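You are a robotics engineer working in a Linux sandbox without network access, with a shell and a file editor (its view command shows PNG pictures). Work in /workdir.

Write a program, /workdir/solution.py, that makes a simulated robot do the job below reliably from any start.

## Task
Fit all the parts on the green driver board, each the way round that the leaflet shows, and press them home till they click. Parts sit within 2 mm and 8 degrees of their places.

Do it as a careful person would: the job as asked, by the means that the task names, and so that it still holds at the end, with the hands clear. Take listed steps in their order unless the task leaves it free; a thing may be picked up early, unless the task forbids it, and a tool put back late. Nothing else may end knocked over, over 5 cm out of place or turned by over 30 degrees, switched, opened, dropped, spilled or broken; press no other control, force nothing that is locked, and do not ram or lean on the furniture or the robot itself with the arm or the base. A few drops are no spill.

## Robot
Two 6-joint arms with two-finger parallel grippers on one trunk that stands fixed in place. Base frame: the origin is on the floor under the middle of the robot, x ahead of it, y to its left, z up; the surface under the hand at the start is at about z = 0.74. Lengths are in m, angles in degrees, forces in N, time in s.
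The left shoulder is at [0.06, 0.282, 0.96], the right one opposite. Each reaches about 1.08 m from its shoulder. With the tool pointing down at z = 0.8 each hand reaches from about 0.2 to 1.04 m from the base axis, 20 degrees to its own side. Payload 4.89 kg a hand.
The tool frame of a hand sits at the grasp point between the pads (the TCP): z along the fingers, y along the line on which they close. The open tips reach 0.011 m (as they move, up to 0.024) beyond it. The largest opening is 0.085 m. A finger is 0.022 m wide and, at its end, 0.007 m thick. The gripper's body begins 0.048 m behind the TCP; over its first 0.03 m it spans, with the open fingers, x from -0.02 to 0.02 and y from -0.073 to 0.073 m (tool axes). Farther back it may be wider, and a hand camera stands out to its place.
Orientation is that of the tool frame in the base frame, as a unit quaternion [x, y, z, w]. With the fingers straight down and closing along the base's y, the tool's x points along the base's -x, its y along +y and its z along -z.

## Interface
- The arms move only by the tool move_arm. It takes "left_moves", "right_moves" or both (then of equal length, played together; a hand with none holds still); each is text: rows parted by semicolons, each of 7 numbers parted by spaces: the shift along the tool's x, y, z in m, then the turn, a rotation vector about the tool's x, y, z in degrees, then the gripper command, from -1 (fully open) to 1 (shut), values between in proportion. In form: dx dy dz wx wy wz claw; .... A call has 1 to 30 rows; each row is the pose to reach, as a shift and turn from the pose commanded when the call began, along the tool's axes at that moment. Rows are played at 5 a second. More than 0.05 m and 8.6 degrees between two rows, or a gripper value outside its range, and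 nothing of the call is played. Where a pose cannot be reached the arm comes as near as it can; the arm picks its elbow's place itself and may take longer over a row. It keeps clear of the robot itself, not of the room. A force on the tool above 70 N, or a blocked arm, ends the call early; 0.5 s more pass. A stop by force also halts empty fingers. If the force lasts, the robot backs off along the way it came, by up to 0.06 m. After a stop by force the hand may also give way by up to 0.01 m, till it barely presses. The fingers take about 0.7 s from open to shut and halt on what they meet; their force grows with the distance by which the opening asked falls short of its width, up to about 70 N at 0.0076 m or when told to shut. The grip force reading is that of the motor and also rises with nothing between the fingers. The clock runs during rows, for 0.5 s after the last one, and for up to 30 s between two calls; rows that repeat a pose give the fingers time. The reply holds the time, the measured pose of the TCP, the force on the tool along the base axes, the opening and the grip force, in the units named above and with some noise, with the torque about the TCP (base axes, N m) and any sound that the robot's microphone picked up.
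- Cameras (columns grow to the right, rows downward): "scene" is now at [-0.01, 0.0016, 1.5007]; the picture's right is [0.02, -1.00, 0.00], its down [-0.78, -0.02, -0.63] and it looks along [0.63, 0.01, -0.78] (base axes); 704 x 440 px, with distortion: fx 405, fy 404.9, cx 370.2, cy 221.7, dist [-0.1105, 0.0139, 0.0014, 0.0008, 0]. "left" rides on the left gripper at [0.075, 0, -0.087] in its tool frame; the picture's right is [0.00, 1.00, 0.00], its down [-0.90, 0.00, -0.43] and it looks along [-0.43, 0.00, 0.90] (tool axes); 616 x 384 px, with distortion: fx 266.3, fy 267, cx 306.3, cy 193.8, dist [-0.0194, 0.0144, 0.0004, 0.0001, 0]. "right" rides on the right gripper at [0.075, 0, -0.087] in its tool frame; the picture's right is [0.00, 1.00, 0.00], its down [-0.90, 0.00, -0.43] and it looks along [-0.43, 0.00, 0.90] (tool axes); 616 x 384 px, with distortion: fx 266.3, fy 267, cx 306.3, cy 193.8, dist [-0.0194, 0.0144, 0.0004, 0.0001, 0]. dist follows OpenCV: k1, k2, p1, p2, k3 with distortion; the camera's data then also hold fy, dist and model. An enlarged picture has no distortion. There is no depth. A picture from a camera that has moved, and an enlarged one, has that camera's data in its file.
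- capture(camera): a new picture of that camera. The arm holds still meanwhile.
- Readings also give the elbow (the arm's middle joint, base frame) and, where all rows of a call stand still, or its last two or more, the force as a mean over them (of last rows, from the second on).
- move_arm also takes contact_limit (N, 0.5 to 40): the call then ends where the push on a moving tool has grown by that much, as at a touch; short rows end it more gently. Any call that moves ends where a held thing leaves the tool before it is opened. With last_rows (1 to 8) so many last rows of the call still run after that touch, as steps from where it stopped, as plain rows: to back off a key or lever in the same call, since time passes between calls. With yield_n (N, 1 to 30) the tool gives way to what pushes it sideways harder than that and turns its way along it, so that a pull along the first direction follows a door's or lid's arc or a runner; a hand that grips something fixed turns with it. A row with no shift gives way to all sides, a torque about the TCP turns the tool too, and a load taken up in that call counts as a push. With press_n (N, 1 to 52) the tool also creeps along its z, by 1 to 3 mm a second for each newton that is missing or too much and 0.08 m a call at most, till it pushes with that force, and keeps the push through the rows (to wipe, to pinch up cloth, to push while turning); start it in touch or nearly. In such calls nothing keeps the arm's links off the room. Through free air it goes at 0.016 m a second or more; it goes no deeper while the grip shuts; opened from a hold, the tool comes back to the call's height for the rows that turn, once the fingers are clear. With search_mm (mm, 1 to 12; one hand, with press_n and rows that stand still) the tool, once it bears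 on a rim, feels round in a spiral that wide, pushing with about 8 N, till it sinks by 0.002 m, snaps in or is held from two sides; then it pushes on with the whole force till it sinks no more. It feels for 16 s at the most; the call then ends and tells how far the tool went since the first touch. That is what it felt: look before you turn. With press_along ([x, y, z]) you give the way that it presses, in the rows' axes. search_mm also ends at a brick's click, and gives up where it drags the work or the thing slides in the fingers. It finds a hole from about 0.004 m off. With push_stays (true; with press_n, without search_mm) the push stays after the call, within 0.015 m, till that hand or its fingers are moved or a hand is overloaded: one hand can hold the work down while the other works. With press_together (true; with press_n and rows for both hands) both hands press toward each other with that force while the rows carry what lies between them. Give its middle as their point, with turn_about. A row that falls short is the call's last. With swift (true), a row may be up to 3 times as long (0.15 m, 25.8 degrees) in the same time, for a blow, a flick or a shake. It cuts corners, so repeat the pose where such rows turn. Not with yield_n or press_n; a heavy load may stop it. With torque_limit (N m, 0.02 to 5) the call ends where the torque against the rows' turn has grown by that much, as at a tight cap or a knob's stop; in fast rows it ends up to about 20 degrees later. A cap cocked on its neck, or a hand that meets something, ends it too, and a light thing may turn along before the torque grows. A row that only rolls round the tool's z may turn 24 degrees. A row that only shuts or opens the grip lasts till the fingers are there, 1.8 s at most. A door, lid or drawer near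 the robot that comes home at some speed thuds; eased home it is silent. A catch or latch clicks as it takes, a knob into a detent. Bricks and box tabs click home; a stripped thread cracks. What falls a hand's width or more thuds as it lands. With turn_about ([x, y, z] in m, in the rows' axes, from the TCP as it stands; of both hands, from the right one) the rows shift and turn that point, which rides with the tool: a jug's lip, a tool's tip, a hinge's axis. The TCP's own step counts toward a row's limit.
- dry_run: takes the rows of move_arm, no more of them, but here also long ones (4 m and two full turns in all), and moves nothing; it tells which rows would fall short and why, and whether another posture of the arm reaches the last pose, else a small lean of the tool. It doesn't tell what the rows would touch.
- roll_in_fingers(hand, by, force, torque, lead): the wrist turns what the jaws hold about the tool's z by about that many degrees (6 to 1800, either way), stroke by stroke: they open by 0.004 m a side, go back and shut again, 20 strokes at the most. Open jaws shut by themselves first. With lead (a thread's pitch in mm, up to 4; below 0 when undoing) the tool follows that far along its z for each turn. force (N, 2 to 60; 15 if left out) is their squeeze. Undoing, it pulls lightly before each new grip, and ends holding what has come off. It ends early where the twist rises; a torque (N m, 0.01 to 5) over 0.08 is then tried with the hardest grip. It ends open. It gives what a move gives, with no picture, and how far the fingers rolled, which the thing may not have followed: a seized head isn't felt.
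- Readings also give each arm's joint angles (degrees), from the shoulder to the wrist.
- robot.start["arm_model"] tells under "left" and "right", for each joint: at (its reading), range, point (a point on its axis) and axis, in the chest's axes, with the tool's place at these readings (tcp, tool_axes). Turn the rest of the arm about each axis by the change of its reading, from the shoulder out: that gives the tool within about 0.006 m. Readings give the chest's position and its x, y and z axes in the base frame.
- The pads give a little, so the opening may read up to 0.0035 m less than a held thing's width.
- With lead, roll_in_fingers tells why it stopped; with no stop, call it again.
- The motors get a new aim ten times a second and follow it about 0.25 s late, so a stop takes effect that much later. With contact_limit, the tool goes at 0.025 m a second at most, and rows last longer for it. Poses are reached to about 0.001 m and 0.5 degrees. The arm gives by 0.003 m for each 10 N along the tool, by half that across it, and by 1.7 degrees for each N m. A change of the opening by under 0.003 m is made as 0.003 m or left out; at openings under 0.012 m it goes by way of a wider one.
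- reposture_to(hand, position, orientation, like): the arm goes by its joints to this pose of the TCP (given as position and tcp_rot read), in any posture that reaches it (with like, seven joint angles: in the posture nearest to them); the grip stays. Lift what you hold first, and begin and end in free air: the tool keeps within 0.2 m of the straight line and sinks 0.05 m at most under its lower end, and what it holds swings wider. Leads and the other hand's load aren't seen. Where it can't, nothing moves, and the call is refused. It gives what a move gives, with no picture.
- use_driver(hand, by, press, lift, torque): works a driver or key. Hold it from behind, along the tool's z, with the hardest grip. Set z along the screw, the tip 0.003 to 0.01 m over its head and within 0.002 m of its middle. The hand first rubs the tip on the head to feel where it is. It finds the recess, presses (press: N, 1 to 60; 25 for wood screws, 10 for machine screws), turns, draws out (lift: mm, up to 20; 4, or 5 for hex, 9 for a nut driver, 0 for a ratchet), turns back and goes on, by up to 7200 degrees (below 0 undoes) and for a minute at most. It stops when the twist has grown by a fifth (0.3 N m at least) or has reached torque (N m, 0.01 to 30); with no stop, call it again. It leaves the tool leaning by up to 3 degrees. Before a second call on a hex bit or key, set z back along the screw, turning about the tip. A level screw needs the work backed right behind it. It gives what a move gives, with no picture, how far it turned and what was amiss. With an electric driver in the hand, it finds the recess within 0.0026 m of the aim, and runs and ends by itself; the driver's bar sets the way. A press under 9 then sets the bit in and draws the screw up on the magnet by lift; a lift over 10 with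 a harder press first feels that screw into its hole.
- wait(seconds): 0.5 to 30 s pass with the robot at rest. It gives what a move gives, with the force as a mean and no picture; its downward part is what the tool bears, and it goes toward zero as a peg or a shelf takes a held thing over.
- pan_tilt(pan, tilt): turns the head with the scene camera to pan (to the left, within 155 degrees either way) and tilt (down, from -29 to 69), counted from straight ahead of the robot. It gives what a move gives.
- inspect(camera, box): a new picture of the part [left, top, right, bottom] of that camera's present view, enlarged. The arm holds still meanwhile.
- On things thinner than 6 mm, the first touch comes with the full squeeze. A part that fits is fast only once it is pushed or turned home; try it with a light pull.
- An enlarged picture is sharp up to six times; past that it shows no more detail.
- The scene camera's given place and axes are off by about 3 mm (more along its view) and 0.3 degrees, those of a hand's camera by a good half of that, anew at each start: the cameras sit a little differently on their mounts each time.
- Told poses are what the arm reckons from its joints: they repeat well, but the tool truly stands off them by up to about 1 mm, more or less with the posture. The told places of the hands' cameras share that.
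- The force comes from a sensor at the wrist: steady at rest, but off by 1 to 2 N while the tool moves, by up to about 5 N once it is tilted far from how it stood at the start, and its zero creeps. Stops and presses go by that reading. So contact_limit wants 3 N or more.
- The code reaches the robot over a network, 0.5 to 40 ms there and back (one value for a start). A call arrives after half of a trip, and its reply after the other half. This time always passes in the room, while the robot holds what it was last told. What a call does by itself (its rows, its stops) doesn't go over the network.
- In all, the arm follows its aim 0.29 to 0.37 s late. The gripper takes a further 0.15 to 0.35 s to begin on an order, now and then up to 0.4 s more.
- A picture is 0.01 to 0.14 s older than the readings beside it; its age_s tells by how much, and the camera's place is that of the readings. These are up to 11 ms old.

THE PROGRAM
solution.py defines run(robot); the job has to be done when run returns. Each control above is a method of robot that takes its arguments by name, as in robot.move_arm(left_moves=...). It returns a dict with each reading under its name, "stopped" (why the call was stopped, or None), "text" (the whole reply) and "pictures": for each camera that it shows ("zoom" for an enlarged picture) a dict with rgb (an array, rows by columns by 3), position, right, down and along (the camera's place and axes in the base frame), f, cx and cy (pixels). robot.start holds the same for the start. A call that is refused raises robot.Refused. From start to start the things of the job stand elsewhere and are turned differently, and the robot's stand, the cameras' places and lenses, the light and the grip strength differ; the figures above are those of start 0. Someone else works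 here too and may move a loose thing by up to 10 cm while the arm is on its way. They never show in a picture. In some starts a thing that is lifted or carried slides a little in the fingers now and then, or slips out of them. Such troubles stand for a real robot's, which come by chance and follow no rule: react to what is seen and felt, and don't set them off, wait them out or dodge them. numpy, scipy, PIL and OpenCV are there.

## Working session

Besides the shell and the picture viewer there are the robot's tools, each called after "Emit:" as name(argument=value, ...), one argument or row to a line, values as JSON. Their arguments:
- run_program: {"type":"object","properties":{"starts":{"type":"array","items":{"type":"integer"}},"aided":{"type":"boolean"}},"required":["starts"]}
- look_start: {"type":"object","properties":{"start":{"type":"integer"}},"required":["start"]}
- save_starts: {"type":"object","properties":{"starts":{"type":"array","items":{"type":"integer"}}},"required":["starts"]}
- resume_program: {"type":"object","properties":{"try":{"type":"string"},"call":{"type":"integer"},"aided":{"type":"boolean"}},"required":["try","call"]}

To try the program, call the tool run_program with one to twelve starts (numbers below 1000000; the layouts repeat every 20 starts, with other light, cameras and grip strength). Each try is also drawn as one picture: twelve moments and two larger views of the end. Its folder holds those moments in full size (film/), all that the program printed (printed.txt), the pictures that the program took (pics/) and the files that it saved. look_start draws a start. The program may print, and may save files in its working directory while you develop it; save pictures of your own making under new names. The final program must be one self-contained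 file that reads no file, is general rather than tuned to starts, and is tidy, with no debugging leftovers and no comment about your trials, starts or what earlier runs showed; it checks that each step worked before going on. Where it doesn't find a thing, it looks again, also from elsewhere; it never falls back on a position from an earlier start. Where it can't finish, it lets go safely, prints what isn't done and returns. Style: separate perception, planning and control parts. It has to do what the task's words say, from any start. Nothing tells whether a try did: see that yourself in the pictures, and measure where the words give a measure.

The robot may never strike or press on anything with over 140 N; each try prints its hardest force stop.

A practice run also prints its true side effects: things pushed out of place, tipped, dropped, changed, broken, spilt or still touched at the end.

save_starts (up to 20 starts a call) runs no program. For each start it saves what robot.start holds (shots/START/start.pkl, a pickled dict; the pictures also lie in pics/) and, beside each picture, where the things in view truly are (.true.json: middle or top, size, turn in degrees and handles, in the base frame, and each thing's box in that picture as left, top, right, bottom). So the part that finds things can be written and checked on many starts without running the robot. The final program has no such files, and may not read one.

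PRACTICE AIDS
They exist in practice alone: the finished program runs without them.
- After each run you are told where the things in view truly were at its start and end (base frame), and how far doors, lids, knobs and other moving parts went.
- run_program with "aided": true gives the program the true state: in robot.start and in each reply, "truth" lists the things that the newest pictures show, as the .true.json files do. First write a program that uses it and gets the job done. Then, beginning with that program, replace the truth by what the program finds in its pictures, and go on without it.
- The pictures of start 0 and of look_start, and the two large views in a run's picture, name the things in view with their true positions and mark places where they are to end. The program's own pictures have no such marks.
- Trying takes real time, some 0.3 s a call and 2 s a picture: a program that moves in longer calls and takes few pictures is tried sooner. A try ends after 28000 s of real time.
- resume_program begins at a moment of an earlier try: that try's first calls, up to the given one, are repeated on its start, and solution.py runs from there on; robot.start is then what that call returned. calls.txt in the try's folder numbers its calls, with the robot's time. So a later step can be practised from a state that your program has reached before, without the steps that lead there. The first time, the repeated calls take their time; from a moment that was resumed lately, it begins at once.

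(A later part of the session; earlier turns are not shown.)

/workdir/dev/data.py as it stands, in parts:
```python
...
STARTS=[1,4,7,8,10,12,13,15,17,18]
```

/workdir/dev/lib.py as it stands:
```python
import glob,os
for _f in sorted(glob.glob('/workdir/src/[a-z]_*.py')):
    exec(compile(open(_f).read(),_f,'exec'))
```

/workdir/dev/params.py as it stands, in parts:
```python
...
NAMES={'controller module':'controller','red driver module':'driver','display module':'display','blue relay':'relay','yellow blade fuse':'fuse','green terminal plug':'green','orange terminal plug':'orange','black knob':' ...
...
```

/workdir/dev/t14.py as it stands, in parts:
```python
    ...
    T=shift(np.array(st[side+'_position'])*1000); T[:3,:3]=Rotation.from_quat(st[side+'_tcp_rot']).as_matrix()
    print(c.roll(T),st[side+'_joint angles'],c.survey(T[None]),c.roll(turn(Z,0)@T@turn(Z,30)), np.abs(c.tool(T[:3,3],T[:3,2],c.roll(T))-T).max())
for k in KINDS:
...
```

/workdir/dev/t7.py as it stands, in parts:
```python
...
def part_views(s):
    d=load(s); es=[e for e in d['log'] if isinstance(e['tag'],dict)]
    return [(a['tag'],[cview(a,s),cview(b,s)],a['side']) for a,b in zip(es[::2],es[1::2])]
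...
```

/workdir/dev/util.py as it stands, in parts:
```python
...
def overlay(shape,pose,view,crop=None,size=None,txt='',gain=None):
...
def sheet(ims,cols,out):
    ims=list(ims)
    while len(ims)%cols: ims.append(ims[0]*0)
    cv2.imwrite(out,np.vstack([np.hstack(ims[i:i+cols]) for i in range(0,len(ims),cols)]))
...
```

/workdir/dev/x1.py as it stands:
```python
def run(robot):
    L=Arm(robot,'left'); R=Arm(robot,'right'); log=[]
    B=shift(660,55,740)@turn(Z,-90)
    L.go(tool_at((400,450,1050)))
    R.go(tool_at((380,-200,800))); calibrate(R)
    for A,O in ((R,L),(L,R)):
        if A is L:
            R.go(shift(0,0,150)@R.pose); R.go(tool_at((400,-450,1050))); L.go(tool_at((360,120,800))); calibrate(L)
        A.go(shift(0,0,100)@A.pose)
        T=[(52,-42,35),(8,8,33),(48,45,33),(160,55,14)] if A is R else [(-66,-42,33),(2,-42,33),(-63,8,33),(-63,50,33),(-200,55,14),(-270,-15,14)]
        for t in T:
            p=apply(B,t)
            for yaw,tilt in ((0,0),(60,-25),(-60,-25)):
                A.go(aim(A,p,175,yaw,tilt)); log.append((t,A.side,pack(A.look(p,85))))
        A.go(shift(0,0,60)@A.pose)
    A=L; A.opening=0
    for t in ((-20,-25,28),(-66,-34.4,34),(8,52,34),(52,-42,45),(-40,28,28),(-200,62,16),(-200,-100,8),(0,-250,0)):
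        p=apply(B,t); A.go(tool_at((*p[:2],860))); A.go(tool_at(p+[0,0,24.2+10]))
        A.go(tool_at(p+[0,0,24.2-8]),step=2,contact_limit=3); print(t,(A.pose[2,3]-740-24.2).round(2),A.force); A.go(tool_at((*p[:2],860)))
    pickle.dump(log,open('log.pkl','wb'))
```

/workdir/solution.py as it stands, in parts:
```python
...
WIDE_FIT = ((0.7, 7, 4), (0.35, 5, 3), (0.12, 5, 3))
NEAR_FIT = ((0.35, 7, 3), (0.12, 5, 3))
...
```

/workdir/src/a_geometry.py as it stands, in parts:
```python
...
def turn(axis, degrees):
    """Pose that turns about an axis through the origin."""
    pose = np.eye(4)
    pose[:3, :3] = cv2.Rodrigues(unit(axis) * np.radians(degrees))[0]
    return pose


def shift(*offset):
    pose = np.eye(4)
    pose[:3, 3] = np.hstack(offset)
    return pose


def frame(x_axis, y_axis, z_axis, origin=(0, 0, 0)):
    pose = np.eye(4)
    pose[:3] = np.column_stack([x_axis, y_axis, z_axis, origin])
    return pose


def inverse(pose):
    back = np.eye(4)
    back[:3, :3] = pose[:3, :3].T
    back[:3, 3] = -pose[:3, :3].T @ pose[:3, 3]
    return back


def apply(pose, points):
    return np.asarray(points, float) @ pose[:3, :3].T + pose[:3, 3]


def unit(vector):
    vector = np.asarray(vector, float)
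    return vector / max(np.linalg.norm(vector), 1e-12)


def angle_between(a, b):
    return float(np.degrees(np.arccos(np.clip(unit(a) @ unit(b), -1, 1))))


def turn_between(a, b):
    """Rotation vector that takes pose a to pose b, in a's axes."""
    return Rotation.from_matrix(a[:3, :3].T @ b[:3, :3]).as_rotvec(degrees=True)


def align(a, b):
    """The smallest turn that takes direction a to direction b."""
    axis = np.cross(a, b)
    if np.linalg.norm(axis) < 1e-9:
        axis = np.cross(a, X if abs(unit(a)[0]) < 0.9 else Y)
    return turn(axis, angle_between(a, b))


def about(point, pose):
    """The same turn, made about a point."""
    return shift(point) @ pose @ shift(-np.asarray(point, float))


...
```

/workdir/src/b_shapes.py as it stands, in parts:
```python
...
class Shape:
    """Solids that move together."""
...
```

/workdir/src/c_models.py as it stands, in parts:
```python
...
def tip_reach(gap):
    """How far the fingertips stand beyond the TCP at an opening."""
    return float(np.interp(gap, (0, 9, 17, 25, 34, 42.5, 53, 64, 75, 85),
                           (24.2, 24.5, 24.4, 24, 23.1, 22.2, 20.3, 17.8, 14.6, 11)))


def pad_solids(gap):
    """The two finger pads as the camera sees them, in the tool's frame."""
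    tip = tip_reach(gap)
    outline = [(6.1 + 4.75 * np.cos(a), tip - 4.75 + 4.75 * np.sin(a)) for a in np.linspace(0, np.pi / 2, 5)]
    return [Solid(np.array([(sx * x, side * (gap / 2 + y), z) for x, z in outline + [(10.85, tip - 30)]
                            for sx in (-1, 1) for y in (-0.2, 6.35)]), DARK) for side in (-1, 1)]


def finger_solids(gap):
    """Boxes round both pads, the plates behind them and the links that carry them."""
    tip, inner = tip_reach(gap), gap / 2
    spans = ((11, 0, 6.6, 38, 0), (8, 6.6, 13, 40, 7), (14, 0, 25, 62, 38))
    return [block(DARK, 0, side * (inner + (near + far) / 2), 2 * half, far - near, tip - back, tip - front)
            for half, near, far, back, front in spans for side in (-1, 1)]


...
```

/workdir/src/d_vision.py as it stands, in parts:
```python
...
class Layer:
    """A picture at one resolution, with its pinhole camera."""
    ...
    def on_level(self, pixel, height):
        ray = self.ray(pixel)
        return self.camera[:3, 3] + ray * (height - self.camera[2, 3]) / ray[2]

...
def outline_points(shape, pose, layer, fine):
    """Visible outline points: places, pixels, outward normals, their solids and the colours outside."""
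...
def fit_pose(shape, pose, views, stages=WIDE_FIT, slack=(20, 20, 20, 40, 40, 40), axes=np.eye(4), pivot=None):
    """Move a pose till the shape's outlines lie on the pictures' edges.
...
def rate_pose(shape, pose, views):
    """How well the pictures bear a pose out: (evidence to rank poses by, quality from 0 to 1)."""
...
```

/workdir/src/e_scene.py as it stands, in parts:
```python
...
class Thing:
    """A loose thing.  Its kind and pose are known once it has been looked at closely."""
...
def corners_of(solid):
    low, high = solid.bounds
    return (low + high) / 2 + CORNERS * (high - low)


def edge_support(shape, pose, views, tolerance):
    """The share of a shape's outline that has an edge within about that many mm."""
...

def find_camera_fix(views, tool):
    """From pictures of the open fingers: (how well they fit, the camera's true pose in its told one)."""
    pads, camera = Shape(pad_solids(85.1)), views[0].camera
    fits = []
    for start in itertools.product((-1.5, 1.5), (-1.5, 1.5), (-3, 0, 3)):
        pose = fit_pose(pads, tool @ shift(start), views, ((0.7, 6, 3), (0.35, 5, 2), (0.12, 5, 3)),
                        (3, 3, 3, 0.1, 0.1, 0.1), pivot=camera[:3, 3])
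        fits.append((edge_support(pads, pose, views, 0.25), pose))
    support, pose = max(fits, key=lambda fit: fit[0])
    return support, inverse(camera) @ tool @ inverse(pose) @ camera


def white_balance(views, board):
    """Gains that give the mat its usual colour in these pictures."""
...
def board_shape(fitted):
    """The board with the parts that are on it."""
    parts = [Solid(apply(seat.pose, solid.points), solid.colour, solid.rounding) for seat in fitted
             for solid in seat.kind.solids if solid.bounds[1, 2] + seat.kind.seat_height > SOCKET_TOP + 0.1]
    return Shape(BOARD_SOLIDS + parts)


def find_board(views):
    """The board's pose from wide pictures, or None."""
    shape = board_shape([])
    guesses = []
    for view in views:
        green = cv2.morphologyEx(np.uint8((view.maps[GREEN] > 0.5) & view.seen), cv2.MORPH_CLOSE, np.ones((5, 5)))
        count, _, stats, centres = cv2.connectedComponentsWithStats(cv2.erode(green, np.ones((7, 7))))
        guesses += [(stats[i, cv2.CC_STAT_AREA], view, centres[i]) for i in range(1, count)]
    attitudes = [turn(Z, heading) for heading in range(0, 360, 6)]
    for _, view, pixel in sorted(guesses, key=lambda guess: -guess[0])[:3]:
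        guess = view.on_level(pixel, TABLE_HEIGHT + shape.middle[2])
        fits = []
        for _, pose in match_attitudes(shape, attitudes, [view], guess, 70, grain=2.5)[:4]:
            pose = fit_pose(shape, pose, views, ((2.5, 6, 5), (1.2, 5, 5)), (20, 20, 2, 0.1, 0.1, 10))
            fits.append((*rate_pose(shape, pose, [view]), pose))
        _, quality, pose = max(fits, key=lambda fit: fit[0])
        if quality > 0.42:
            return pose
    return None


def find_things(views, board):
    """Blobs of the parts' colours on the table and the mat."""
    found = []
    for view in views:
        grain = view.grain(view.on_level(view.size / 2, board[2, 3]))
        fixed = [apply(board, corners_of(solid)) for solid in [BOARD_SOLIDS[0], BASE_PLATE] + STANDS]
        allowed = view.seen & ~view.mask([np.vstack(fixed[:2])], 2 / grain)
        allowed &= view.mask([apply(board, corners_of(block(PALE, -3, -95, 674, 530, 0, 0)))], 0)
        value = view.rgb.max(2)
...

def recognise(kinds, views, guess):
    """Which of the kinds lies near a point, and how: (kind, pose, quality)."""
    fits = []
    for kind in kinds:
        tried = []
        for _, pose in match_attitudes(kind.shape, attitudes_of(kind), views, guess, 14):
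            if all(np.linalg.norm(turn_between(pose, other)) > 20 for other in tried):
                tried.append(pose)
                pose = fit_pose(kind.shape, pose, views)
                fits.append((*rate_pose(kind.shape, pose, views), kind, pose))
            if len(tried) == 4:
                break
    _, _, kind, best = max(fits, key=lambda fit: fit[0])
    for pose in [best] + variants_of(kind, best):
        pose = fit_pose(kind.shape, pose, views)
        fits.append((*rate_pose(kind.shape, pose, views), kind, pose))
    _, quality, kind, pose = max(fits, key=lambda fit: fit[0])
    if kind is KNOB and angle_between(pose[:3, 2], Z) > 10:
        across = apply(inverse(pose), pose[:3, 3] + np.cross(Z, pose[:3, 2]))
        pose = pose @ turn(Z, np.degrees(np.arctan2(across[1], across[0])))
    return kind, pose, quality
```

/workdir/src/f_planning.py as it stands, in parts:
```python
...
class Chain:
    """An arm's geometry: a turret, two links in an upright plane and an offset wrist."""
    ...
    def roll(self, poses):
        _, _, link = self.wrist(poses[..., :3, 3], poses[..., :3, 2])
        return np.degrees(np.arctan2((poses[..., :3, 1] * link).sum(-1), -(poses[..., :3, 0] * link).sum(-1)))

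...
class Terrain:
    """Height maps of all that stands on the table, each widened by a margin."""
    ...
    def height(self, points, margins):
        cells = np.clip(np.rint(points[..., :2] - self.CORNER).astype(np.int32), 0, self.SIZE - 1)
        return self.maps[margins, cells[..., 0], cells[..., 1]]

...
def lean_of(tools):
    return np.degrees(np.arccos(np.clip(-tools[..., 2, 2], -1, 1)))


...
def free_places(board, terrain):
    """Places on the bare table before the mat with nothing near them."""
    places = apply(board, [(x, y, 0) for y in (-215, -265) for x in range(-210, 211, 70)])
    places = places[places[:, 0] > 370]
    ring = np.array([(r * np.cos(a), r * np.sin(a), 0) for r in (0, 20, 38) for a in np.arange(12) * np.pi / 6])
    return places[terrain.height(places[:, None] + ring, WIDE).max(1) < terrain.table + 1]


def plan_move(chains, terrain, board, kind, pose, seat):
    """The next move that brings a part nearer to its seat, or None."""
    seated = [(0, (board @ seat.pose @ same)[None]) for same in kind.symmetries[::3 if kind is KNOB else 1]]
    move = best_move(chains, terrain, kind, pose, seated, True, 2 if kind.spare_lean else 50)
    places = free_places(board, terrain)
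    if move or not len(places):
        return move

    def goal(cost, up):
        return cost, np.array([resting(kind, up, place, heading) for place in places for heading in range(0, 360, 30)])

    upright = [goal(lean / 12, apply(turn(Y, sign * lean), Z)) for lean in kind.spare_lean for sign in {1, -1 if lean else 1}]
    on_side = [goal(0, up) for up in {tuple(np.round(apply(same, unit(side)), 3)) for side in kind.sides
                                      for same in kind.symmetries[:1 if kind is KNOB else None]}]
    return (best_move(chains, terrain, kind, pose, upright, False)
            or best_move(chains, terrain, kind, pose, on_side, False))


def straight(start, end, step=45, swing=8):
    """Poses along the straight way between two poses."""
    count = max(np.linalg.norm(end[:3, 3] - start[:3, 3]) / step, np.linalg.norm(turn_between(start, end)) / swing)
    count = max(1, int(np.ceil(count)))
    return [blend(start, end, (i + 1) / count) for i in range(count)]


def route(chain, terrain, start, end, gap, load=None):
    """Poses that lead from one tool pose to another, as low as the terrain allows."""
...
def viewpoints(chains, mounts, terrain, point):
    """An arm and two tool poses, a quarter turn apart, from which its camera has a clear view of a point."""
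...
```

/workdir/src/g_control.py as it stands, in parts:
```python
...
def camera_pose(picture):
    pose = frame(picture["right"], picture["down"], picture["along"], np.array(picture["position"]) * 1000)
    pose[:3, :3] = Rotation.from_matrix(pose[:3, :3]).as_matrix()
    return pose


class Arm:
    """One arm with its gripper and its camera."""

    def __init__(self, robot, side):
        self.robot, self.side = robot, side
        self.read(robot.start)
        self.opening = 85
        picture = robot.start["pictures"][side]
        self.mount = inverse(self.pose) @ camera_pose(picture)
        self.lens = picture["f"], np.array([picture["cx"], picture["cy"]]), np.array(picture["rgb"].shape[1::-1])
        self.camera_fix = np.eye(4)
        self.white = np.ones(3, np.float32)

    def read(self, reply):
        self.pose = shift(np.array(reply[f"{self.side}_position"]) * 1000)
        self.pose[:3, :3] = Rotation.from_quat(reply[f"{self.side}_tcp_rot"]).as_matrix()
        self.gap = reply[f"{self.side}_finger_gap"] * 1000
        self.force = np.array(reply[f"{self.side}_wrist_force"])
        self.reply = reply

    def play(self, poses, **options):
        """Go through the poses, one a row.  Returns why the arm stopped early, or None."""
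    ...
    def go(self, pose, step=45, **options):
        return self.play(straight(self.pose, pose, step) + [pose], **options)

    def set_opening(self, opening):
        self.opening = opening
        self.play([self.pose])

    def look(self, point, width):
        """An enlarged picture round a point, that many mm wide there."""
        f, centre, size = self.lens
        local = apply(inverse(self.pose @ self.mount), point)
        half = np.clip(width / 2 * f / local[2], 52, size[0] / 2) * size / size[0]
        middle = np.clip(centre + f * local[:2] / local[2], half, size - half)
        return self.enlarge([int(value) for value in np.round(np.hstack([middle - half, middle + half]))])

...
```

```bash
cd /workdir && python - <<'E'
s=open('/workdir/src/g_control.py').read()
s=s[:s.index('    def look(')]+'''    def look(self, point, width, covers=None):
        """An enlarged picture round a point, that many mm wide there."""
        f, centre, size = self.lens
        local = apply(inverse(self.pose @ self.mount), point)
        half = np.clip(width / 2 * f / local[2], 52, size[0] / 2) * size / size[0]
        middle = np.clip(centre + f * local[:2] / local[2], half, size - half)
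        return self.enlarge(np.hstack([middle - half, middle + half]), covers)

    def enlarge(self, box, covers=None):
        """A picture of a box of the camera's view.  Unless told otherwise, the fingers count as covering it."""
        picture = self.robot.inspect(camera=self.side, box=[int(round(edge)) for edge in box])["pictures"]["zoom"]
        rgb = cv2.GaussianBlur(picture["rgb"].astype(np.float32) * self.white, (0, 0), 0.7)
        return Layer(rgb, camera_pose(picture) @ self.camera_fix, picture["f"], (picture["cx"], picture["cy"]),
                     self.fingers() if covers is None else covers)

    def fingers(self):
        return [apply(self.pose, corners_of(solid)) for solid in finger_solids(self.gap)]

    def lower(self, pose, force=3):
        """Go down to a pose gently.  Returns how far above it something stopped the hand."""
        near = shift(5 * Z) @ pose
        poses = straight(self.pose, near, 5) if self.pose[2, 3] > near[2, 3] + 1 else [self.pose]
        self.play(poses + straight(poses[-1], pose, 1.5) + [pose], contact_limit=force)
        return self.pose[2, 3] - pose[2, 3]

    def rise(self, height):
        return self.go(shift(height * Z) @ self.pose)

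    def press(self, force, **options):
        """Push straight down with a force."""
        return self.play([self.pose] * 8, press_n=force, press_along=list(self.pose[:3, :3].T @ -Z), **options)

    def holds(self, width):
        return width - 4.5 < self.gap < width + 2
'''
open('/workdir/src/g_control.py','w').write(s)
s=open('/workdir/src/e_scene.py').read()
s+='''

def confirm(kind, pose, view):
    """A lying part's pose as one more picture shows it, or None if it is not there."""
    seen = fit_pose(kind.shape, pose, [view], ((0.5, 6, 3), *NEAR_FIT), (3, 3, 0.4, 1, 1, 4))
    moved = np.linalg.norm(apply(seen, kind.shape.middle) - apply(pose, kind.shape.middle))
    return seen if moved < 4 and rate_pose(kind.shape, seen, [view])[1] > GOOD_FIT else None


def find_in_hand(kind, held, tool, view):
    """A held part's pose in the tool's frame and the quality of the fit.  The pads fix three of its freedoms."""
    pose = fit_pose(kind.shape, tool @ held, [view], WIDE_FIT, (2, 0.4, 0.8, 0.5, 5, 0.5), tool)
    return inverse(tool) @ pose, rate_pose(kind.shape, pose, [view])[1]


def refine_board(board, fitted, view):
    """The board's pose as a closer picture shows it, and the quality of the fit."""
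    shape = board_shape(fitted)
    centre = view.on_level(view.size / 2, board[2, 3] + SOCKET_TOP)
    pose = fit_pose(shape, board, [view], ((0.7, 6, 3), (0.35, 5, 2), (0.2, 4, 3)), (5, 5, 1, 0.2, 0.2, 2), pivot=centre)
    return pose, edge_support(shape, pose, [view], 0.4)


GOOD_FIT = 0.3
'''
open('/workdir/src/e_scene.py','w').write(s)
E
cat > src/h_job.py <<'E'


def upright_tool(x, y, z):
    return frame(-X, Y, -Z, (x, y, z))


class Job:
    """What is known of the table, and the steps of the work."""

    def __init__(self, robot):
        self.arms = {side: Arm(robot, side) for side in ("left", "right")}
        self.chains = {side: Chain(robot.start, side) for side in self.arms}
        self.board = None
        self.things = []
        self.fitted = []
        self.out = set(self.arms)

    # ---- Getting about

    def terrain(self, without=None):
        return Terrain(self.board, self.fitted, [thing for thing in self.things if thing is not without])

    def travel(self, arm, pose, load=None, without=None):
        """Move a hand over everything to a pose.  Returns whether it got there."""
        rows = route(self.chains[arm.side], self.terrain(without), arm.pose, pose, max(arm.gap, arm.opening), load)
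        stopped = arm.play(rows)
        if not stopped and np.linalg.norm(arm.pose[:3, 3] - pose[:3, 3]) > 2:
            stopped = arm.go(pose)
        return not stopped and np.linalg.norm(arm.pose[:3, 3] - pose[:3, 3]) < 3

    def park(self, side):
        if side in self.out:
            self.travel(self.arms[side], upright_tool(430, 520 * self.chains[side].outward, 1040))
            self.out.remove(side)

    def use(self, side):
        """An arm, with the other one out of its way."""
        for other in self.out - {side}:
            self.park(other)
        self.out.add(side)
        return self.arms[side]

    # ---- Finding things

    def set_up(self):
        """Find the board and the loose things, and gauge both cameras and the table's height."""
        for x in (600, 720, 480):
            views = {}
            for side, arm in self.arms.items():
                arm.go(upright_tool(x, 150 * self.chains[side].outward, 1120))
                views[side] = arm.enlarge((0, 0, *arm.lens[2]))
            self.board = find_board(list(views.values()))
            if self.board is not None:
                break
        else:
            return False
        for side, arm in self.arms.items():
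            arm.white = white_balance([views[side]], self.board)
        self.stand_board(self.board, TABLE_HEIGHT)
        self.survey()
        heights = [self.gauge(side) for side in self.arms]
        self.stand_board(self.board, np.mean(heights))
        return True

    def stand_board(self, pose, table):
        """Take a pose for the board's, set level on the table."""
        self.board = shift(pose[:2, 3], table) @ turn(Z, np.degrees(np.arctan2(pose[1, 0], pose[0, 0])))

    def survey(self, offset=(0, 0, 0)):
        """Look the table over from above.  Things that have not moved keep what is known of them."""
        views = []
        middle = self.board[:3, 3] + offset
        for ahead in (30, -195):
            for side in sorted(self.arms, key=lambda side: side not in self.out):
                arm = self.arms[side]
                arm.opening = 85
                self.out.add(side)
                self.travel(arm, upright_tool(*middle + (ahead, 175 * self.chains[side].outward, 290)))
                views.append(arm.enlarge((143, 20, 473, 226)))
        known = [thing for thing in self.things if thing.kind]
        self.things = [next((old for old in known if np.linalg.norm((old.middle - new.middle)[:2]) < 7), new)
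                       for new in find_things(views, self.board)]

    def gauge(self, side):
        """Fix a camera's pose by its own fingertips against the bare table.  Returns the table's height by touch."""
        arm = self.use(side)
        places = sorted(free_places(self.board, self.terrain()),
                        key=lambda place: np.linalg.norm(place[:2] - (400, 100 * self.chains[side].outward)))
        fixes = []
        for place in places[:3]:
            self.travel(arm, upright_tool(*place + 45 * Z))
            views = [arm.enlarge(box, ()) for box in ((130, 215, 250, 290), (365, 215, 485, 290))]
            fixes.append(find_camera_fix(views, arm.pose))
            if fixes[-1][0] > 0.65:
                break
        arm.camera_fix = max(fixes, key=lambda fix: fix[0])[1]
        arm.opening = 0
        arm.go(arm.pose)
        arm.lower(upright_tool(*arm.pose[:2, 3], self.board[2, 3] + tip_reach(0) - 8))
        table = arm.pose[2, 3] - tip_reach(0)
        arm.rise(20)
        return table

    def examine(self, thing):
        """Look at a thing closely from two sides.  It is forgotten if it is no part."""
        mounts = {side: arm.mount for side, arm in self.arms.items()}
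        middle = thing.middle
        plan = viewpoints(self.chains, mounts, self.terrain(), middle)
        if plan:
            arm, chain = self.use(plan[0]), self.chains[plan[0]]
            arm.opening = VIEWING_GAP
            views = []
            for tool in sorted(plan[1], key=lambda tool: abs(chain.roll(tool) - chain.roll(arm.pose))):
                self.travel(arm, tool)
                views.append(arm.look(middle, 1.6 * thing.length + 40))
            kind, pose, quality = recognise([kind for kind in KINDS if kind.colour == thing.colour], views, middle)
            if quality > GOOD_FIT:
                thing.kind, thing.pose = kind, pose
                return True
        self.things.remove(thing)
        return False

    def find(self, kind):
        """A loose part of a kind, with its pose and those of its neighbours known; None if none is seen."""
        for offset in (None, (0, 0, 0), (-50, 30, 40)):
            if offset:
                self.survey(offset)
            length = np.linalg.norm((kind.shape.high - kind.shape.low)[:2])
            candidates = [thing for thing in self.things if thing.colour == kind.colour and thing.kind in (None, kind)]
            for thing in sorted(candidates, key=lambda thing: abs(thing.length - length) if not thing.kind else -1):
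                if (thing.kind or self.examine(thing)) and thing.kind is kind:
                    for other in list(self.things):
                        if not other.kind and np.linalg.norm(other.middle - thing.middle) < 25 + other.length:
                            self.examine(other)
                    return thing
        return None

    # ---- Handling parts

    def take(self, thing, move):
        """Grip a part and lift it.  Returns its pose in the tool's frame, or None."""
        kind, arm = thing.kind, self.use(move.side)
        arm.opening = move.hold.width + FINGER_PLAY
        self.travel(arm, shift(28 * Z) @ thing.pose @ move.grip)
        pose = confirm(kind, thing.pose, arm.look(thing.middle, 60))
        if pose is None:
            return None
        tool = pose @ move.grip
        tool[2, 3] = (thing.pose @ move.grip)[2, 3]
        short = arm.lower(tool)
        if short > 2.5:
            arm.rise(30)
            return None
        if arm.reply["stopped"]:
            arm.go(shift(0.5 * Z) @ arm.pose)
        held = inverse(move.grip)
        held[[0, 2], 3] = (inverse(arm.pose) @ pose)[[0, 2], 3]
        arm.set_opening(0)
        if not arm.holds(move.hold.width):
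            arm.set_opening(move.hold.width + 12)
            arm.rise(30)
            return None
        self.things.remove(thing)
        return held

    def carry(self, arm, kind, move, held, height):
        """Bring a held part to a height over its target.  Returns its pose in the hand as seen there, or None."""
        load = apply(held, np.vstack([corners_of(solid) for solid in kind.solids]))
        if not self.travel(arm, shift(height * Z) @ move.target @ inverse(held), load) or not arm.holds(move.hold.width):
            return None
        return self.see_held(arm, kind, held)

    def see_held(self, arm, kind, held):
        view = arm.look(apply(arm.pose @ held, kind.shape.middle), 3 * kind.shape.radius, ())
        held, quality = find_in_hand(kind, held, arm.pose, view)
        return held

    def let_go(self, arm, width):
        arm.set_opening(width + FINGER_PLAY)
        arm.rise(25)

    def set_down(self, arm, kind, move, held):
        held = self.carry(arm, kind, move, held, 12)
        if held is None:
            return
        arm.lower(shift(-2 * Z) @ move.target @ inverse(held))
        pose = arm.pose @ held
        self.let_go(arm, move.hold.width)
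        up = min([Z, *[apply(same, unit(side)) for side in kind.sides for same in kind.symmetries]],
                 key=lambda up: angle_between(pose[:3, :3] @ up, Z))
        pose = about(apply(pose, kind.shape.middle), align(pose[:3, :3] @ up, Z)) @ pose
        lowest = min(apply(pose, solid.points)[:, 2].min() - solid.rounding for solid in kind.solids)
        pose[2, 3] += self.board[2, 3] - lowest
        self.things.append(Thing(kind.colour, apply(pose, kind.shape.points), kind, pose))

    def insert(self, arm, seat, move, held):
        kind = seat.kind
        way_round = inverse(self.board @ seat.pose) @ move.target
        entry = 45.3 - kind.seat_height if kind is KNOB else 6
        held = self.carry(arm, kind, move, held, entry + 6)
        if held is None:
            return False
        covers = arm.fingers() + [apply(arm.pose @ held, kind.shape.points)]
        board, quality = refine_board(self.board, self.fitted, arm.look(apply(self.board, seat.pose[:3, 3]), 130, covers))
        self.stand_board(board, self.board[2, 3])
        tool = board @ seat.pose @ way_round @ inverse(held)
        arm.go(shift((entry + 2) * Z) @ tool)
        arm.go(shift((entry + 2) * Z) @ tool)
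        short = arm.lower(tool, 6)
        print('   lowered', round(short, 2), (arm.pose - tool)[:3, 3].round(2), arm.force, arm.reply['stopped'])
        if lean_of(tool) < 5:
            for force in (10, 20, 30, 40, 50):
                arm.press(force)
                print('   press', force, (arm.pose - tool)[:3, 3].round(2), arm.force, arm.gap, {k: v for k, v in arm.reply.items() if not k.startswith(('left', 'right', 'chest', 'head', 'pict', 'text', 'time'))})
                if 'click' in arm.reply['text']:
                    print(arm.reply['text'][-600:])
                    break
        self.let_go(arm, move.hold.width)
        view = arm.look(apply(self.board, seat.pose[:3, 3]), 70)
        self.fitted.append(seat)
        return True

    def fit(self, seat):
        for _ in range(6):
            thing = self.find(seat.kind)
            if thing is None:
                return False
            move = plan_move(self.chains, self.terrain(thing), self.board, thing.kind, thing.pose, seat)
            if move is None:
                return False
            held = self.take(thing, move)
            if held is None:
                thing.kind = None
            elif move.seats:
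                if self.insert(self.arms[move.side], seat, move, held):
                    return True
            else:
                self.set_down(self.arms[move.side], seat.kind, move, held)
        return False


def run(robot):
    job = Job(robot)
    job.set_up()
    for seat in SEATS:
        job.fit(seat)
    for side in job.arms:
        job.park(side)
E
cat > dev/dbg.py <<'E'
import time as _time, pickle as _pickle, functools as _ft
_N=[0]; _JOB=[None]; _T0=_time.time()
def _t():
    j=_JOB[0]; return max(a.reply['time_s'] for a in j.arms.values()) if j else 0
_print=print
def print(*a,**k):
    _print(*a,**k) if a and str(a[0]).startswith(('Not done','!!')) else None
    with open('log.txt','a') as f: _print(f'{_t():6.1f}',*a,file=f)
def _pack(v): return dict(rgb=np.clip(v.rgb,0,255).astype(np.uint8),camera=v.camera,f=v.f,centre=v.centre,covers=v.covers)
def _save(tag,shape,pose,views,**extra):
    _N[0]+=1; ims=[]
    for v in views:
        im=v.rgb[:,:,::-1]; im=np.clip(255*(im/max(np.percentile(im,99.5),100))**0.8,0,255).astype(np.uint8).copy()
        o=outline_points(shape,pose,v,True) if pose is not None else None
        if o is not None:
            for p in o[1]: cv2.circle(im,(int(p[0]*16),int(p[1]*16)),14,(255,0,255),-1,cv2.LINE_AA,4)
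        ims.append(cv2.resize(im,(616,385)))
    name=f'd{_N[0]:03d}_{tag}'.replace(' ','')
    cv2.imwrite(name+'.jpg',np.hstack(ims)); _pickle.dump(dict(views=[_pack(v) for v in views],pose=pose,**extra),open(name+'.pkl','wb')); return name[:4]
def _r(x,n=1): return np.round(x,n).tolist()
def _diff(a,b,m=np.zeros(3)): return _r(apply(b,m)-apply(a,m),2),_r(a[:3,:3]@turn_between(a,b))
def _wrap(name,after,owner=None):
    old=getattr(owner,name) if owner else globals()[name]
    @_ft.wraps(old)
    def new(*a,**k):
        t=_time.process_time(); r=old(*a,**k); after(r,_time.process_time()-t,*a,**k); return r
    setattr(owner,name,new) if owner else globals().__setitem__(name,new)
_wrap('__init__',lambda r,t,s,robot:_JOB.__setitem__(0,s),Job)
_wrap('find_board',lambda r,t,views:print('board',None if r is None else _r(r[:3,3]),_save('board',board_shape([]),r,views),_r(t)))
_wrap('find_camera_fix',lambda r,t,views,tool:print('fix',_r(r[0],2),_r(r[1][:3,3],2),_save('fix',Shape(pad_solids(85.1)),views[0].camera@inverse(r[1])@inverse(views[0].camera)@tool,views,tool=tool)))
_wrap('gauge',lambda r,t,s,side:print('table',side,_r(r,2)),Job)
_wrap('find_things',lambda r,t,views,board,*a:print('things',len(r),[(x.colour,*_r(apply(inverse(board),x.middle)[:2],0),round(x.length)) for x in r],_save('survey',None,None,views,board=board)))
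_wrap('recognise',lambda r,t,kinds,views,guess:print('recognise',r[0].name,'q',_r(r[2],2),'at',_r(apply(r[1],r[0].shape.middle)),'off',_r(apply(r[1],r[0].shape.middle)-guess),'up',_r(r[1][2,:3],2),_save('rec_'+r[0].name,r[0].shape,r[1],views,guess=guess,kind=r[0].name),_r(t)))
def _c(r,t,kind,pose,view): print('  confirm',None if r is None else (_diff(pose,r,kind.shape.middle),_r(rate_pose(kind.shape,r,[view])[1],2)),_save('conf_'+kind.name,kind.shape,pose if r is None else r,[view],prior=pose,kind=kind.name))
_wrap('confirm',_c)
_wrap('find_in_hand',lambda r,t,kind,held,tool,view:print('  in hand',_diff(held,r[0],kind.shape.middle),_r(r[1],2),_save('held_'+kind.name,kind.shape,tool@r[0],[view],held=held,tool=tool,kind=kind.name)))
_wrap('refine_board',lambda r,t,board,fitted,view:print('  board',_diff(board,r[0],apply(inverse(board),view.on_level(view.size/2,776))),_r(r[1],2),_save('reg',board_shape(fitted),r[0],[view],prior=board,fitted=[SEATS.index(s) for s in fitted])))
def _p(r,t,chains,terrain,board,kind,pose,seat,*a):
    print('PLAN',kind.name,seat.label,None if r is None else (r.side,'seat' if r.seats else 'table','w',r.hold.width,'lean',_r(lean_of(pose@r.grip),0),_r(lean_of(r.target@r.grip),0),'cam',_r((pose@r.grip)[2,0],1),'up',_r(r.target[2,:3],2),'to',_r(r.target[:3,3],0),'cost',_r(r.cost,2)),_r(t))
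_wrap('plan_move',_p)
def _pl(r,t,s,poses,**o):
    if r and 'contact_limit' not in o: print('  STOP',s.side,r[:200])
    extra={k:v for k,v in s.reply.items() if not k.startswith(('left','right','chest','head','pict','text','time','stopped','truth'))}
    if extra: print('  reply',extra)
_wrap('play',_pl,Arm)
_wrap('lower',lambda r,t,s,pose,*a:print('  lower',_r(s.pose[:3,3]-pose[:3,3],2),_r(s.force),'touch' if s.reply['stopped'] else ''),Arm)
_wrap('set_opening',lambda r,t,s,o:print('  opening',_r(o),_r(s.gap),s.reply[s.side+'_gripper_force'],_r(s.force)),Arm)
_wrap('travel',lambda r,t,s,arm,pose,*a,**k:r or print('  travel failed',arm.side,_diff(pose,arm.pose),arm.reply[arm.side+'_joint angles'],arm.reply['text'][-300:]),Job)
E
cd dev && cat > t15.py <<'E'
from util import *
from params import NAMES
from t7 import part_views,load,STARTS
import pickle,time,sys
KN=dict(controller=CONTROLLER,driver=DRIVER,display=DISPLAY,relay=RELAY,fuse=FUSE,green=GREEN_PLUG,orange=ORANGE_PLUG,knob=KNOB)
out={}; ims=[]
for s in STARTS[int(sys.argv[1])::2]:
    d=load(s); b=[t for t in d['things'] if t['name']=='green driver board'][0]; res=[]
    for t,vs,side in part_views(s):
        k=KN[NAMES[t['name']]]; c=np.array(t['centre'])*1000; t0=time.time()
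        kind,pose,q=recognise([x for x in KINDS if x.colour==k.colour],vs,c+np.random.normal(0,3,3))
        e=apply(pose,kind.shape.middle)-c; tilt=angle_between(pose[:3,2],Z); yaw=np.degrees(np.arctan2(pose[1,0],pose[0,0]))
        bad=kind is not k or q<0.36 or np.linalg.norm(e[:2])>2.5 or abs(tilt-t['tilt'])>3
        if bad: print(s,side,k.name,kind.name,round(q,2),e.round(1),round(tilt),t['tilt'],round(time.time()-t0,1)); ims+=[overlay(kind.shape,pose,v,300,230,f'{s} {k.name} {q:.2f}') for v in vs]
        if kind is k and q>0.25: res.append((k.name,pose,q))
    out[s]=(b['centre'],res); print(s,len(res),np.median([r[2] for r in res]).round(2))
pickle.dump(out,open(f'../tmp/poses{sys.argv[1]}.pkl','wb'))
if ims: sheet(ims[:32],8,f'../tmp/{"ab"[int(sys.argv[1])]}.png')
E
export OPENBLAS_NUM_THREADS=1; time (python t15.py 0 > ../tmp/o0 & python t15.py 1 > ../tmp/o1; wait); cat ../tmp/o0 ../tmp/o1
```

```text
1 left controller controller 0.48 [ 0.9 -1.1 -2.7] 166 176 3.5
1 14 0.59
7 left controller display 0.02 [-12.4  14.5  22. ] 95 0 3.1
7 13 0.65
10 left relay relay 0.54 [-4.7 -0.1 -1.7] 3 90 3.2
10 left fuse fuse 0.53 [0.6 0.3 3.4] 83 87 0.5
10 14 0.61
13 left controller controller 0.29 [  0.7   1.  -15.8] 22 29 3.0
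13 left display display 0.33 [  0.3  -1.  -16.4] 21 28 3.0
13 left fuse fuse 0.5 [  2.    0.8 -15.3] 96 87 0.5
13 left relay relay 0.48 [  0.7   1.3 -13.1] 83 90 3.2
13 right green plug green plug 0.43 [ 0.  -0.4 -0.7] 93 90 1.1
13 right knob knob 0.46 [-0.4  0.5  1.8] 6 0 0.5
13 right knob knob 0.44 [-0.2  0.4  1.4] 7 0 0.6
13 14 0.47
17 right driver driver 0.52 [ -1.4   0.3 -10.4] 100 106 1.4
17 right knob knob 0.42 [-1.3  0.8 -8.7] 9 0 0.4
17 right knob knob 0.42 [-1.1  0.6 -9.1] 11 0 0.5
17 right green plug green plug 0.38 [ -0.7  -0.4 -11.6] 87 90 1.0
17 right driver driver 0.56 [ -0.4   1.1 -10.3] 111 106 1.7
17 right green plug green plug 0.48 [  0.8   0.6 -11.8] 84 90 0.9
17 right green plug green plug 0.42 [ -1.3   1.2 -11.2] 85 90 0.9
17 14 0.58
4 left knob knob 0.51 [-0.8 -0.2  3. ] 3 0 0.4
4 left controller controller 0.49 [ 0.1 -0.4  2.1] 171 176 3.4
4 14 0.51
8 left relay relay 0.54 [-1.2 -0.5  2.1] 93 90 3.0
8 14 0.59
12 right driver driver 0.38 [-0.   0.1  0.3] 14 0 1.3
12 14 0.71
15 14 0.64
18 left fuse fuse 0.48 [ 1.2 -0.5  1.6] 80 87 0.5
18 14 0.66
real	1m51.948s
user	3m33.895s
sys	0m4.436s
```

```bash
cd /workdir; ls; wc -l src/*.py dev/*.py
```

```text
dev
pics
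runs
shots
solution.py
src
start0
tmp
    93 src/a_geometry.py
    62 src/b_shapes.py
   160 src/c_models.py
   293 src/d_vision.py
   206 src/e_scene.py
   309 src/f_planning.py
    86 src/g_control.py
   248 src/h_job.py
    49 dev/base0.py
     4 dev/build.py
    11 dev/crop.py
     3 dev/data.py
    48 dev/dbg.py
    13 dev/e1.py
    15 dev/e2.py
    22 dev/e3.py
    26 dev/e4.py
    47 dev/e5.py
    35 dev/fitp.py
     3 dev/lib.py
    13 dev/mont.py
    18 dev/ortho.py
    38 dev/params.py
    20 dev/t1.py
    11 dev/t10.py
    14 dev/t11.py
    27 dev/t12.py
    21 dev/t13.py
    10 dev/t14.py
    18 dev/t15.py
    33 dev/t2.py
    13 dev/t3.py
    33 dev/t4.py
    19 dev/t5.py
    30 dev/t6.py
    22 dev/t7.py
    32 dev/t8.py
    10 dev/t9.py
    29 dev/util.py
    22 dev/x0.py
    20 dev/x1.py
  2186 total
```

```bash
cd /workdir; cat src/a_geometry.py src/b_shapes.py
```

```text
"""Fit all the parts on the driver board, in the leaflet's order, and press each home.

Lengths are in mm and angles in degrees; only the Arm class talks metres to the robot.
A pose is a 4 x 4 matrix.  The board's frame has x to the right and y away as the leaflet
shows it, and z up from the table.  A part's frame is parallel to it when the part is fitted,
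with z = 0 at the tips of its pins.
"""
import itertools
from dataclasses import dataclass, field
from functools import cache, cached_property

import cv2
import numpy as np
from scipy.spatial import ConvexHull
from scipy.spatial.transform import Rotation

cv2.setNumThreads(1)


# ======================================================================================
# Geometry
# ======================================================================================

X, Y, Z = np.eye(3)


def turn(axis, degrees):
    """Pose that turns about an axis through the origin."""
    pose = np.eye(4)
    pose[:3, :3] = cv2.Rodrigues(unit(axis) * np.radians(degrees))[0]
    return pose


def shift(*offset):
    pose = np.eye(4)
    pose[:3, 3] = np.hstack(offset)
    return pose


def frame(x_axis, y_axis, z_axis, origin=(0, 0, 0)):
    pose = np.eye(4)
    pose[:3] = np.column_stack([x_axis, y_axis, z_axis, origin])
    return pose


def inverse(pose):
    back = np.eye(4)
    back[:3, :3] = pose[:3, :3].T
    back[:3, 3] = -pose[:3, :3].T @ pose[:3, 3]
    return back


def apply(pose, points):
    return np.asarray(points, float) @ pose[:3, :3].T + pose[:3, 3]


def unit(vector):
    vector = np.asarray(vector, float)
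    return vector / max(np.linalg.norm(vector), 1e-12)


def angle_between(a, b):
    return float(np.degrees(np.arccos(np.clip(unit(a) @ unit(b), -1, 1))))


def turn_between(a, b):
    """Rotation vector that takes pose a to pose b, in a's axes."""
    return Rotation.from_matrix(a[:3, :3].T @ b[:3, :3]).as_rotvec(degrees=True)


def align(a, b):
    """The smallest turn that takes direction a to direction b."""
    axis = np.cross(a, b)
    if np.linalg.norm(axis) < 1e-9:
        axis = np.cross(a, X if abs(unit(a)[0]) < 0.9 else Y)
    return turn(axis, angle_between(a, b))


def about(point, pose):
    """The same turn, made about a point."""
    return shift(point) @ pose @ shift(-np.asarray(point, float))


def blend(a, b, share):
    """The pose that share of the way from a to b."""
    vector = turn_between(a, b)
    pose = a @ turn(vector, np.linalg.norm(vector) * share)
    pose[:3, 3] = a[:3, 3] + (b[:3, 3] - a[:3, 3]) * share
    return pose


def ramp(value, low, high):
    return np.clip((value - low) / (high - low), 0, 1)


# ======================================================================================
# Shapes: the parts, the board and the fingers as unions of convex solids
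# ======================================================================================

PALE, DARK, BLUE, RED, GREEN, ORANGE, YELLOW, LACQUER = range(8)
CORNERS = np.array(list(itertools.product((-0.5, 0.5), repeat=3)))


@dataclass
class Solid:
    points: np.ndarray
    colour: int
    rounding: float = 0.0

    @property
    def bounds(self):
        return np.array([self.points.min(0) - self.rounding, self.points.max(0) + self.rounding])


def block(colour, x, y, width, depth, bottom, top, rounding=0.0):
    size = np.array([width, depth, top - bottom]) - 2 * rounding
    return Solid(CORNERS * size + (x, y, (bottom + top) / 2), colour, rounding)


def disc(colour, x, y, diameter, bottom, top, rounding=0.0):
    angles = np.linspace(0, 2 * np.pi, 20, endpoint=False)
    radius = diameter / 2 - rounding
    return Solid(np.array([(x + radius * np.cos(a), y + radius * np.sin(a), z)
                           for z in (bottom + rounding, top - rounding) for a in angles]), colour, rounding)


def header(x, y, count, along):
    """A row of pins under its black strip."""
    pins = [np.array([x, y, 0]) + along * 2.54 * (i - (count - 1) / 2) for i in range(count)]
    width, depth, _ = 2.5 + along * (2.54 * count - 2.5)
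    return [block(DARK, x, y, width, depth, 6, 8.5)] + [block(YELLOW, *p[:2], 0.64, 0.64, 0, 6) for p in pins]


class Shape:
    """Solids that move together."""

    def __init__(self, solids):
        self.solids = solids
        self.points = np.vstack([s.points for s in solids])
        self.starts = np.cumsum([0] + [len(s.points) for s in solids])
        self.boxes = np.array([s.bounds for s in solids])
        self.colours = np.array([s.colour for s in solids])
        self.roundings = np.array([s.rounding for s in solids])
        self.slender = np.sort(self.boxes[:, 1] - self.boxes[:, 0])[:, 1] < 1.2
        self.low, self.high = self.boxes[:, 0].min(0), self.boxes[:, 1].max(0)
        self.middle = (self.low + self.high) / 2
        self.radius = np.linalg.norm(self.high - self.low) / 2
        # Two solids are drawn in the order that the plane between them gives.
        gaps = self.boxes[None, :, 0] - self.boxes[:, None, 1]
        apart = np.maximum(gaps, gaps.transpose(1, 0, 2))
        self.split_axis = np.where(apart[..., 2] > -0.01, 2, apart.argmax(2))
        first, second = np.indices(self.split_axis.shape)
        self.split_below = gaps[first, second, self.split_axis] > gaps[second, first, self.split_axis]
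        self.split_at = np.where(self.split_below, self.boxes[first, 1, self.split_axis],
                                 self.boxes[second, 1, self.split_axis])
```

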